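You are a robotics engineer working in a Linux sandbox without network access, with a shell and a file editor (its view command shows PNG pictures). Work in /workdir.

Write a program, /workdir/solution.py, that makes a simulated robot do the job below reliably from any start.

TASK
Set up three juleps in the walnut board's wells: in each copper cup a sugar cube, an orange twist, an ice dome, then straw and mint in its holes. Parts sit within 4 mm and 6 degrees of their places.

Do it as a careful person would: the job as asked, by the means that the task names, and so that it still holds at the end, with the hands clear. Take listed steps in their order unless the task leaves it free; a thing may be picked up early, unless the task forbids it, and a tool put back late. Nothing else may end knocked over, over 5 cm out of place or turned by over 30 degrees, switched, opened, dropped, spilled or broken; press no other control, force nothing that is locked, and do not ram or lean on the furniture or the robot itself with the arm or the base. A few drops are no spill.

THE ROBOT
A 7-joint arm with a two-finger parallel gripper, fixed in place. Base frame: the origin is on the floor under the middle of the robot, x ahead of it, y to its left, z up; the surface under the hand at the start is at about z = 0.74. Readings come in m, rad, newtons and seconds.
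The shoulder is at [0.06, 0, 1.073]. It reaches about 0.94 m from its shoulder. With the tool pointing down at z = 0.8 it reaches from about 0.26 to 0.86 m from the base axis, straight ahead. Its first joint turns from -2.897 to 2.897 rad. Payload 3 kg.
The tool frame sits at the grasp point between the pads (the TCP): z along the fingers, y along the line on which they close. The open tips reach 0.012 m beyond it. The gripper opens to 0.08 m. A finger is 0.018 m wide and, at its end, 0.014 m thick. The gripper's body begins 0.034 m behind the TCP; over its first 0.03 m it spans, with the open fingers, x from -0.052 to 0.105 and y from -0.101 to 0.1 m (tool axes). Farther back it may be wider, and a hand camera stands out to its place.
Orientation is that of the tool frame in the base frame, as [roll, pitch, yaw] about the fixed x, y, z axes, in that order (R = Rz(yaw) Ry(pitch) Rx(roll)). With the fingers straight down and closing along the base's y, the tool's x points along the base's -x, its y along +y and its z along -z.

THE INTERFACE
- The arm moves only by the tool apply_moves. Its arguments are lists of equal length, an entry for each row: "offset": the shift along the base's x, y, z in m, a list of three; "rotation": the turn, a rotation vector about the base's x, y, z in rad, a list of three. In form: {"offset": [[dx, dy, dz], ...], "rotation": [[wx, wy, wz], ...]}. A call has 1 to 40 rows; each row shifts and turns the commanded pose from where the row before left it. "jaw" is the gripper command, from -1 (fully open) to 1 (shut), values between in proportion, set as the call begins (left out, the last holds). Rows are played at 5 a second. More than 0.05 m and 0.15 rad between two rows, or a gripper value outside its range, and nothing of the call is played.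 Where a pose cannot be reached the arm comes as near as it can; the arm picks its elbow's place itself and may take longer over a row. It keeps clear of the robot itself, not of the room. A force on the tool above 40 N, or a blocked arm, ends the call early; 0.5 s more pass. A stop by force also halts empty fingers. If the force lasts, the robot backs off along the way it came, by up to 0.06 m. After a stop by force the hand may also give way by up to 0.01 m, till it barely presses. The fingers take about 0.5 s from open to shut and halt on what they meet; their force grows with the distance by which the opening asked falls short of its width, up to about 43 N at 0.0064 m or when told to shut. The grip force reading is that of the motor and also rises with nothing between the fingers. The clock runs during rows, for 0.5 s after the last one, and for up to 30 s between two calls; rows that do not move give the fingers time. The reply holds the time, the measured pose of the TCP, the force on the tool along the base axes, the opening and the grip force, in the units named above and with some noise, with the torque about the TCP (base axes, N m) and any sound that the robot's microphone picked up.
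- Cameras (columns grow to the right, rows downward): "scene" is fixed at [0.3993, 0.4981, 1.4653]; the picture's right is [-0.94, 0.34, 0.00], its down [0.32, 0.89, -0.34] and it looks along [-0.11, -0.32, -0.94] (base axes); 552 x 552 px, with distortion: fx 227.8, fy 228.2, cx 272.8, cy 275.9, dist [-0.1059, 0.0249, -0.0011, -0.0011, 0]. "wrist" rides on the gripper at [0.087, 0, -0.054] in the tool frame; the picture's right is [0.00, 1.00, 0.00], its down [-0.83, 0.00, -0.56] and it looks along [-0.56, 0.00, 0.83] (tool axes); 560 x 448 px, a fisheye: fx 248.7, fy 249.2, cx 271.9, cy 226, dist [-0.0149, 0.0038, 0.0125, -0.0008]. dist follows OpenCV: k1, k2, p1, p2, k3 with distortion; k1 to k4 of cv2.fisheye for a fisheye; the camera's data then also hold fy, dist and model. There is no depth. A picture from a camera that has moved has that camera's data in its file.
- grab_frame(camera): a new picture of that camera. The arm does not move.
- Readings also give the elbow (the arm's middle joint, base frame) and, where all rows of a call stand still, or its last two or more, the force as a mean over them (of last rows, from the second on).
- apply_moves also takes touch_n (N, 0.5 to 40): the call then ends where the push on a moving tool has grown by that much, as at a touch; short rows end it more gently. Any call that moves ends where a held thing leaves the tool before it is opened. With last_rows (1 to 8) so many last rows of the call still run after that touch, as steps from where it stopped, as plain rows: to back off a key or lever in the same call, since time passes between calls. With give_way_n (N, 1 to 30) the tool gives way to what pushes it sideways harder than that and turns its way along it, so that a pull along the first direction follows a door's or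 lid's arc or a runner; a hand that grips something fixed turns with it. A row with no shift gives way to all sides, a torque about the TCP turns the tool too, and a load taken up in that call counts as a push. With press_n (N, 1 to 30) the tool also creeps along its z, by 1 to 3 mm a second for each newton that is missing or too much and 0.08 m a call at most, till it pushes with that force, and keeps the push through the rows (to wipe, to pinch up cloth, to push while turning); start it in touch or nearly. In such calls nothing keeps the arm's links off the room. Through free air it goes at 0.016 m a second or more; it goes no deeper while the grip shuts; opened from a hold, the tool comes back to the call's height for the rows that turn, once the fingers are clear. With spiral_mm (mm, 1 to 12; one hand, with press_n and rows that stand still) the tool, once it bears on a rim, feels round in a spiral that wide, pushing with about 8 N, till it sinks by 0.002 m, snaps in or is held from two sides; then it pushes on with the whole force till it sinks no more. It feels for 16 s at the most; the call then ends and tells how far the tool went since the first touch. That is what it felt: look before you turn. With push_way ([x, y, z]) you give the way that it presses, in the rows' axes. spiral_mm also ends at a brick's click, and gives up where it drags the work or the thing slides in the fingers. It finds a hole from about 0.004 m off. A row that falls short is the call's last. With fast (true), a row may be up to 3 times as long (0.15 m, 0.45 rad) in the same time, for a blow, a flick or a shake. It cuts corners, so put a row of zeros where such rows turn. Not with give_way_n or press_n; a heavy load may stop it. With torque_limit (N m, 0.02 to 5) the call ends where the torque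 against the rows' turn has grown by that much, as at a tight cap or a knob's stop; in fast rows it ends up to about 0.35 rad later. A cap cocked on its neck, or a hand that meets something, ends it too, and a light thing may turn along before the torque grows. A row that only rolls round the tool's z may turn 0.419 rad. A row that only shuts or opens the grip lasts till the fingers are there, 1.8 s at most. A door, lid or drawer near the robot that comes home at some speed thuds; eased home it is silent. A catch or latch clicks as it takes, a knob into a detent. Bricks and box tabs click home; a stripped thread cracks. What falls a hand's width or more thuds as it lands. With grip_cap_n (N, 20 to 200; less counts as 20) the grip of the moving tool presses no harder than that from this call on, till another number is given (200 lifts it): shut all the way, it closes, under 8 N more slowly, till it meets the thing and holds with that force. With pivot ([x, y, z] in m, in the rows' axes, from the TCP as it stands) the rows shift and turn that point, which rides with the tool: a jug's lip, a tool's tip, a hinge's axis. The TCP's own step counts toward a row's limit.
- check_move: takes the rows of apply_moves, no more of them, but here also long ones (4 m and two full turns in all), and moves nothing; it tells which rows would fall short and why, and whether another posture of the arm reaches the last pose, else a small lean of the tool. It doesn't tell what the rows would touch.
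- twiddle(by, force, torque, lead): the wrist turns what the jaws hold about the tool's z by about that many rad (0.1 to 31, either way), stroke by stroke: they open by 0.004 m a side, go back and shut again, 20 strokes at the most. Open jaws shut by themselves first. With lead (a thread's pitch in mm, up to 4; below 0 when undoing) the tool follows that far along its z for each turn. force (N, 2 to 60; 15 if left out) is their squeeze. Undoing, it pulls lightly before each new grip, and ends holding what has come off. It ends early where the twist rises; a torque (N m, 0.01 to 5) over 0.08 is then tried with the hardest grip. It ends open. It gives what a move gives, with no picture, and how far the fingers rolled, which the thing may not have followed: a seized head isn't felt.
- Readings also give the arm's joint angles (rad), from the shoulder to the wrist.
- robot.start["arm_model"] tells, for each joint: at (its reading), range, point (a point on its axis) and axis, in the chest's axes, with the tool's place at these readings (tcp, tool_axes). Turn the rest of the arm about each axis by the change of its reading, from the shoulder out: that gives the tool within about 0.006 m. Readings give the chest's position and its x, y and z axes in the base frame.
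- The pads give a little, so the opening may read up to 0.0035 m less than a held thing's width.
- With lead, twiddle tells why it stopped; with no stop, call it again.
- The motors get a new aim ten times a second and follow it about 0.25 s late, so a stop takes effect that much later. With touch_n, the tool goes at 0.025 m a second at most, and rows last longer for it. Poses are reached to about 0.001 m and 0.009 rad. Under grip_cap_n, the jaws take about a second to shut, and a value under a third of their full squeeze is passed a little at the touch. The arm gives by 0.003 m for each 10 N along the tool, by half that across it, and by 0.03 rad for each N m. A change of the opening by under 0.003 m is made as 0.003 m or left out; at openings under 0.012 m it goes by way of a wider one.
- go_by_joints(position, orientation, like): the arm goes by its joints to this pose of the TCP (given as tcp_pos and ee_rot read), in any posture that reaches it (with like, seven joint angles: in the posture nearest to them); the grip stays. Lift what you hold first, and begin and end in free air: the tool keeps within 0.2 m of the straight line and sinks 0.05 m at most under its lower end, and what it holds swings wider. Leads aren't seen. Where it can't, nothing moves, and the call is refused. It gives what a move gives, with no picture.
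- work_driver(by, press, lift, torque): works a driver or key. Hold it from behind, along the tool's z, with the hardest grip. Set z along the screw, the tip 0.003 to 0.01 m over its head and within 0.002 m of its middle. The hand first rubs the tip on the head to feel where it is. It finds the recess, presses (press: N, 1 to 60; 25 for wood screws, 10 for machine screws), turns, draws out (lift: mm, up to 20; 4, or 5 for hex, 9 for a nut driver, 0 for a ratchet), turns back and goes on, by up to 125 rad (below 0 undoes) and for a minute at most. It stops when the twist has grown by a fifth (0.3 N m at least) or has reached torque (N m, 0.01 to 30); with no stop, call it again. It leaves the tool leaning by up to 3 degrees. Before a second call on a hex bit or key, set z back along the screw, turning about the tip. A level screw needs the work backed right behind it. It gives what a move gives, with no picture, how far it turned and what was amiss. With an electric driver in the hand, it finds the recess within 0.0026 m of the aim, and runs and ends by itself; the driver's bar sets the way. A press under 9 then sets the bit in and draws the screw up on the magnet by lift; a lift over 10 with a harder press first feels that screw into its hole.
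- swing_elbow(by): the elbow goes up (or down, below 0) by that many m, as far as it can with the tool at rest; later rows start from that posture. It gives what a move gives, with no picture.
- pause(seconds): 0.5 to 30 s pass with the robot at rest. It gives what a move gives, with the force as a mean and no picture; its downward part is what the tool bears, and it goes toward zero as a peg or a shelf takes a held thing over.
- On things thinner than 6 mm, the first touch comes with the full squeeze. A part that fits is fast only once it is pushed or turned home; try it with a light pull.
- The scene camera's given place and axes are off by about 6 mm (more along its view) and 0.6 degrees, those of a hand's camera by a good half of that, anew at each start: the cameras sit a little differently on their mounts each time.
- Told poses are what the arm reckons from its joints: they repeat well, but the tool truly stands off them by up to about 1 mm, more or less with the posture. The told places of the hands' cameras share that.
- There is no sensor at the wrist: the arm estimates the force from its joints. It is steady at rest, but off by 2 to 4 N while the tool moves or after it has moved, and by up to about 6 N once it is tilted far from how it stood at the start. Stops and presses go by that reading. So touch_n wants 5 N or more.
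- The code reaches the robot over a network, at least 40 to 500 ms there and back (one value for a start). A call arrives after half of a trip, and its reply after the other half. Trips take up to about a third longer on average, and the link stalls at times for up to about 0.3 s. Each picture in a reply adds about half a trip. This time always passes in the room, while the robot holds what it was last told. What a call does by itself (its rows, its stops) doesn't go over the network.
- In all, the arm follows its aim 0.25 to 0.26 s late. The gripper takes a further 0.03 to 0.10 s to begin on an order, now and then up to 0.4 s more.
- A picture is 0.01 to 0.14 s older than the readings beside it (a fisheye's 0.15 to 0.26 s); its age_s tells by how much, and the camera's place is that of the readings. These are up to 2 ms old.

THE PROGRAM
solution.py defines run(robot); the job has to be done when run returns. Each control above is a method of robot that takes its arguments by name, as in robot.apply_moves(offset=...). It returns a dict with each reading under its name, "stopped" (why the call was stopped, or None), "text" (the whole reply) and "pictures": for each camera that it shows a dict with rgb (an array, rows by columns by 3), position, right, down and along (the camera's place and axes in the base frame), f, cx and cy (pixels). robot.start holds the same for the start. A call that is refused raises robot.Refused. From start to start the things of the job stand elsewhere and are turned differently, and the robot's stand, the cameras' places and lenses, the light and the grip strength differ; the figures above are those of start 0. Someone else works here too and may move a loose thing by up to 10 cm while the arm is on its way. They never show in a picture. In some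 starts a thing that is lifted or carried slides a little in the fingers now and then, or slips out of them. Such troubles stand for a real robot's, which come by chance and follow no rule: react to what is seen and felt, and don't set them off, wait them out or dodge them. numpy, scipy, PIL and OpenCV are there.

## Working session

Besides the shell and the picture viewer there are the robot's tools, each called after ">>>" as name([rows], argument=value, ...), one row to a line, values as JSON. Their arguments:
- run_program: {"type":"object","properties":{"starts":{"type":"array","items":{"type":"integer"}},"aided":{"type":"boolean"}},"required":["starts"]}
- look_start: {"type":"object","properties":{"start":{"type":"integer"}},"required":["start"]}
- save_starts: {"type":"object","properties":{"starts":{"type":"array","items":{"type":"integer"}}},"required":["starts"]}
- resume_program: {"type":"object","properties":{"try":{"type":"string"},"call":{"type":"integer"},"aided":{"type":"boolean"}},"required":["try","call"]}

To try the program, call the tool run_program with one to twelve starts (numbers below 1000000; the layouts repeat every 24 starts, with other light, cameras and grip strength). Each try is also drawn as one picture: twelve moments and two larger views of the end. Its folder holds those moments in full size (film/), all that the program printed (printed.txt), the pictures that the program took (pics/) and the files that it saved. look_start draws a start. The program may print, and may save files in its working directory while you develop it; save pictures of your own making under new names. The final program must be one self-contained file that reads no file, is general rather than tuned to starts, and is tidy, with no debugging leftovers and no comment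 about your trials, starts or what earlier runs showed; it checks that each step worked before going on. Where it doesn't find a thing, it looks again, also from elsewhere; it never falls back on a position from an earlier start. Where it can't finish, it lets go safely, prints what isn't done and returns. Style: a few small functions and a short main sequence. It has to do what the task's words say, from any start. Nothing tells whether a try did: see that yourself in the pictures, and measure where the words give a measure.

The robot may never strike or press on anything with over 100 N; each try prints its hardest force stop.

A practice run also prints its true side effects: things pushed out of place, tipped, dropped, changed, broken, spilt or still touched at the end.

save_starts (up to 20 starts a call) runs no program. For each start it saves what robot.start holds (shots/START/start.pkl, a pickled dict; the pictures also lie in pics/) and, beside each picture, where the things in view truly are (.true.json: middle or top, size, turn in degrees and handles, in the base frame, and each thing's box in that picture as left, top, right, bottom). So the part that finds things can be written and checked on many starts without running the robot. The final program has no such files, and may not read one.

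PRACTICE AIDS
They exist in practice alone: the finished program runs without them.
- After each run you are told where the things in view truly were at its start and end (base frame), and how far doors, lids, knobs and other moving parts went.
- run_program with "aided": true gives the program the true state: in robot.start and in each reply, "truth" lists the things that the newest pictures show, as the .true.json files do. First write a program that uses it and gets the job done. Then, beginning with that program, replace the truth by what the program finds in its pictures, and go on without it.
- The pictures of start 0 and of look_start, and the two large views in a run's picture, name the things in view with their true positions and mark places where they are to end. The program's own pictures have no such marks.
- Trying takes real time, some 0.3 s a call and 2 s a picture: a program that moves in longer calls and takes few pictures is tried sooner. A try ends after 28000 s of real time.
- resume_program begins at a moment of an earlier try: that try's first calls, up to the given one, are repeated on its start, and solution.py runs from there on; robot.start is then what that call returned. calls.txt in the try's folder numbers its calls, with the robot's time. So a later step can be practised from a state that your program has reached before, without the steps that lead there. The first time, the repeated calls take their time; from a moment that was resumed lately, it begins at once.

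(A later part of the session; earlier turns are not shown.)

View /workdir/v/f194.png

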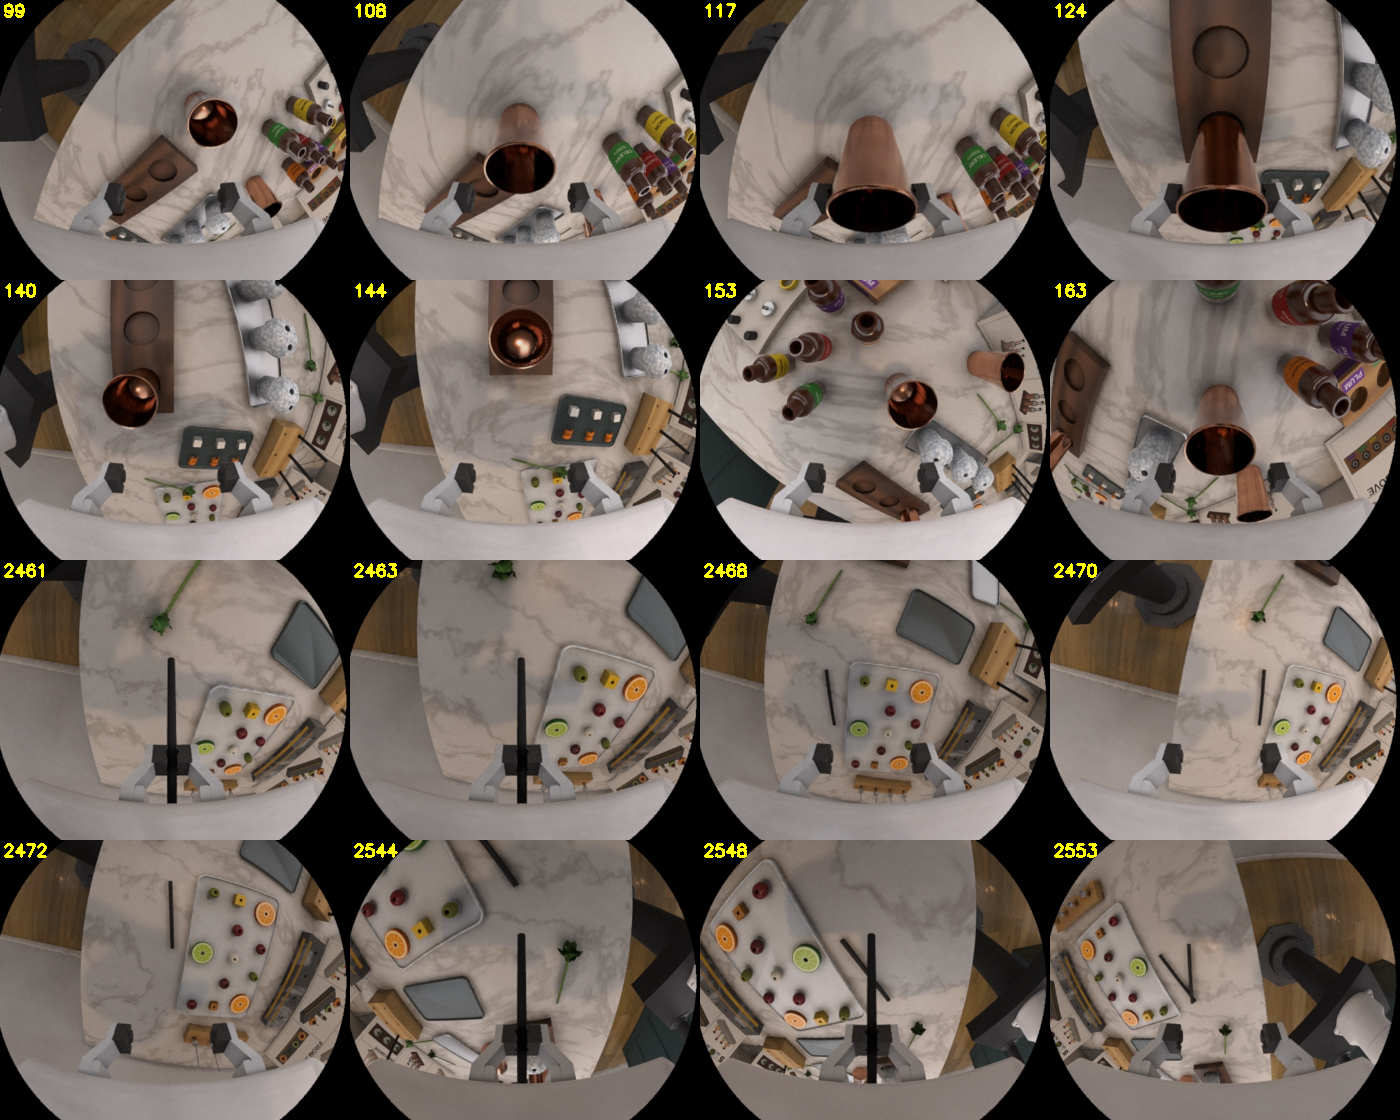

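View /workdir/v/ends.png

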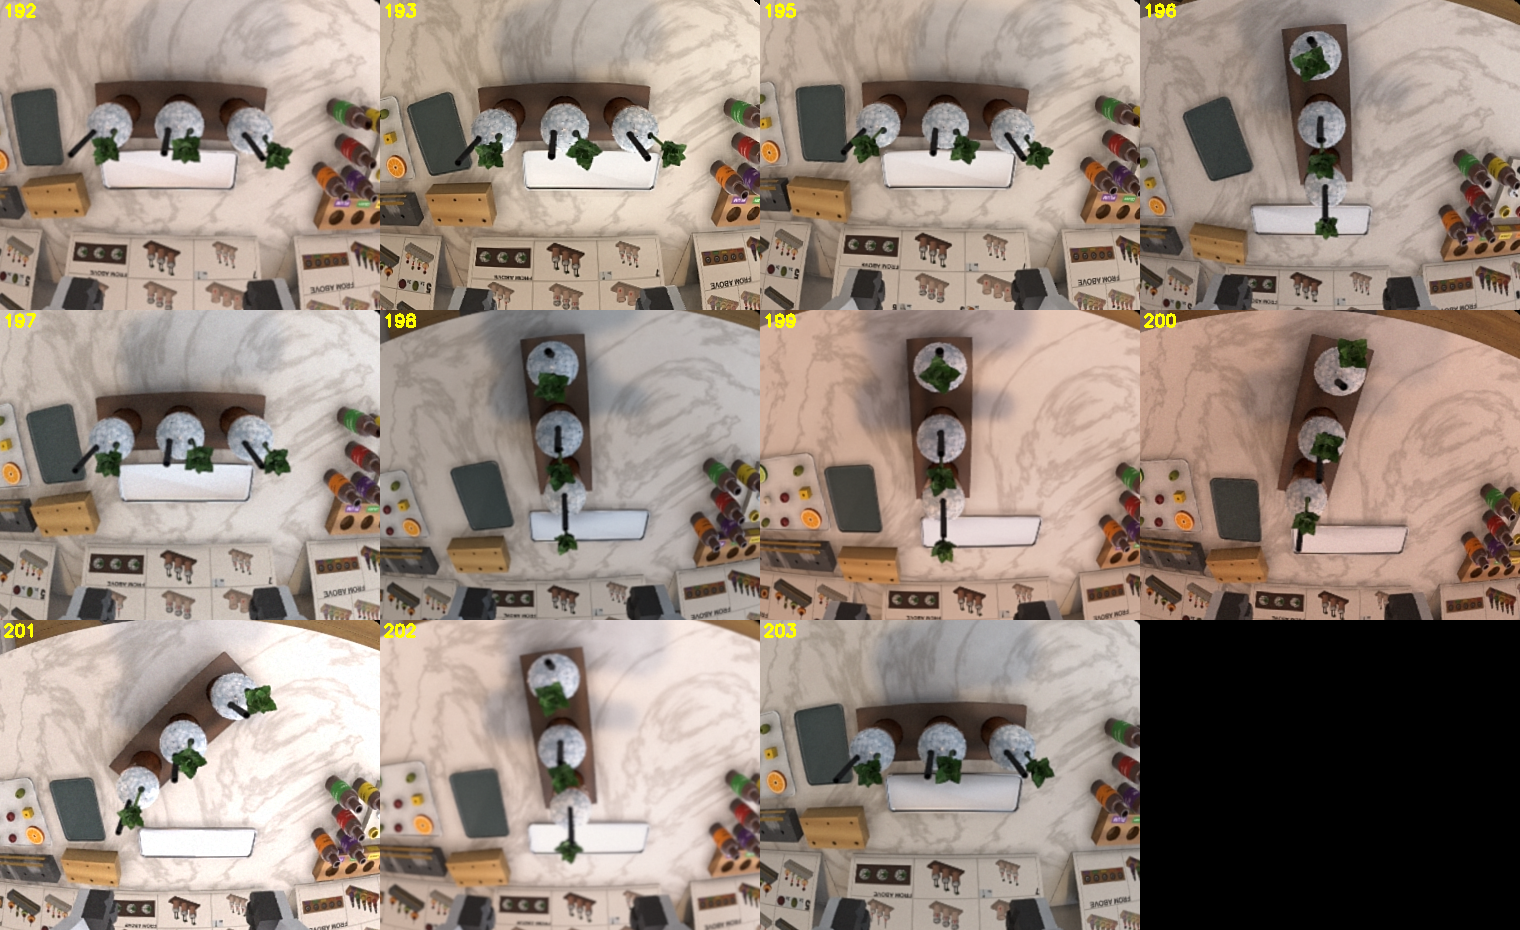

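```bash
cd /workdir && cmp solution.py sol_066.py && echo "same as tested" && python3 -m py_compile solution.py && echo compiles && wc -l solution.py && grep -nE "open\(|pickle|imread|imwrite|np\.load|np\.save|truth" solution.py | head
```

```text
same as tested
compiles
2708 solution.py
337:    def open(self, width, rows=2):
1855:            self.open(kind.pinch + spare, rows=5)
1864:            self.open(self.dice.uniform(0.013, kind.opening))
1873:            self.open(width, rows=3 if aslant else 4)
1879:                self.open(width + 0.005)
1890:            self.open(part.kind.pinch + self.span - part.kind.width)
1904:            self.open(self.width + 0.003, rows=4)
1905:        self.open(parting(part.kind))
1997:        self.hand.open(0.06)
2007:        self.hand.open(0.06)
```

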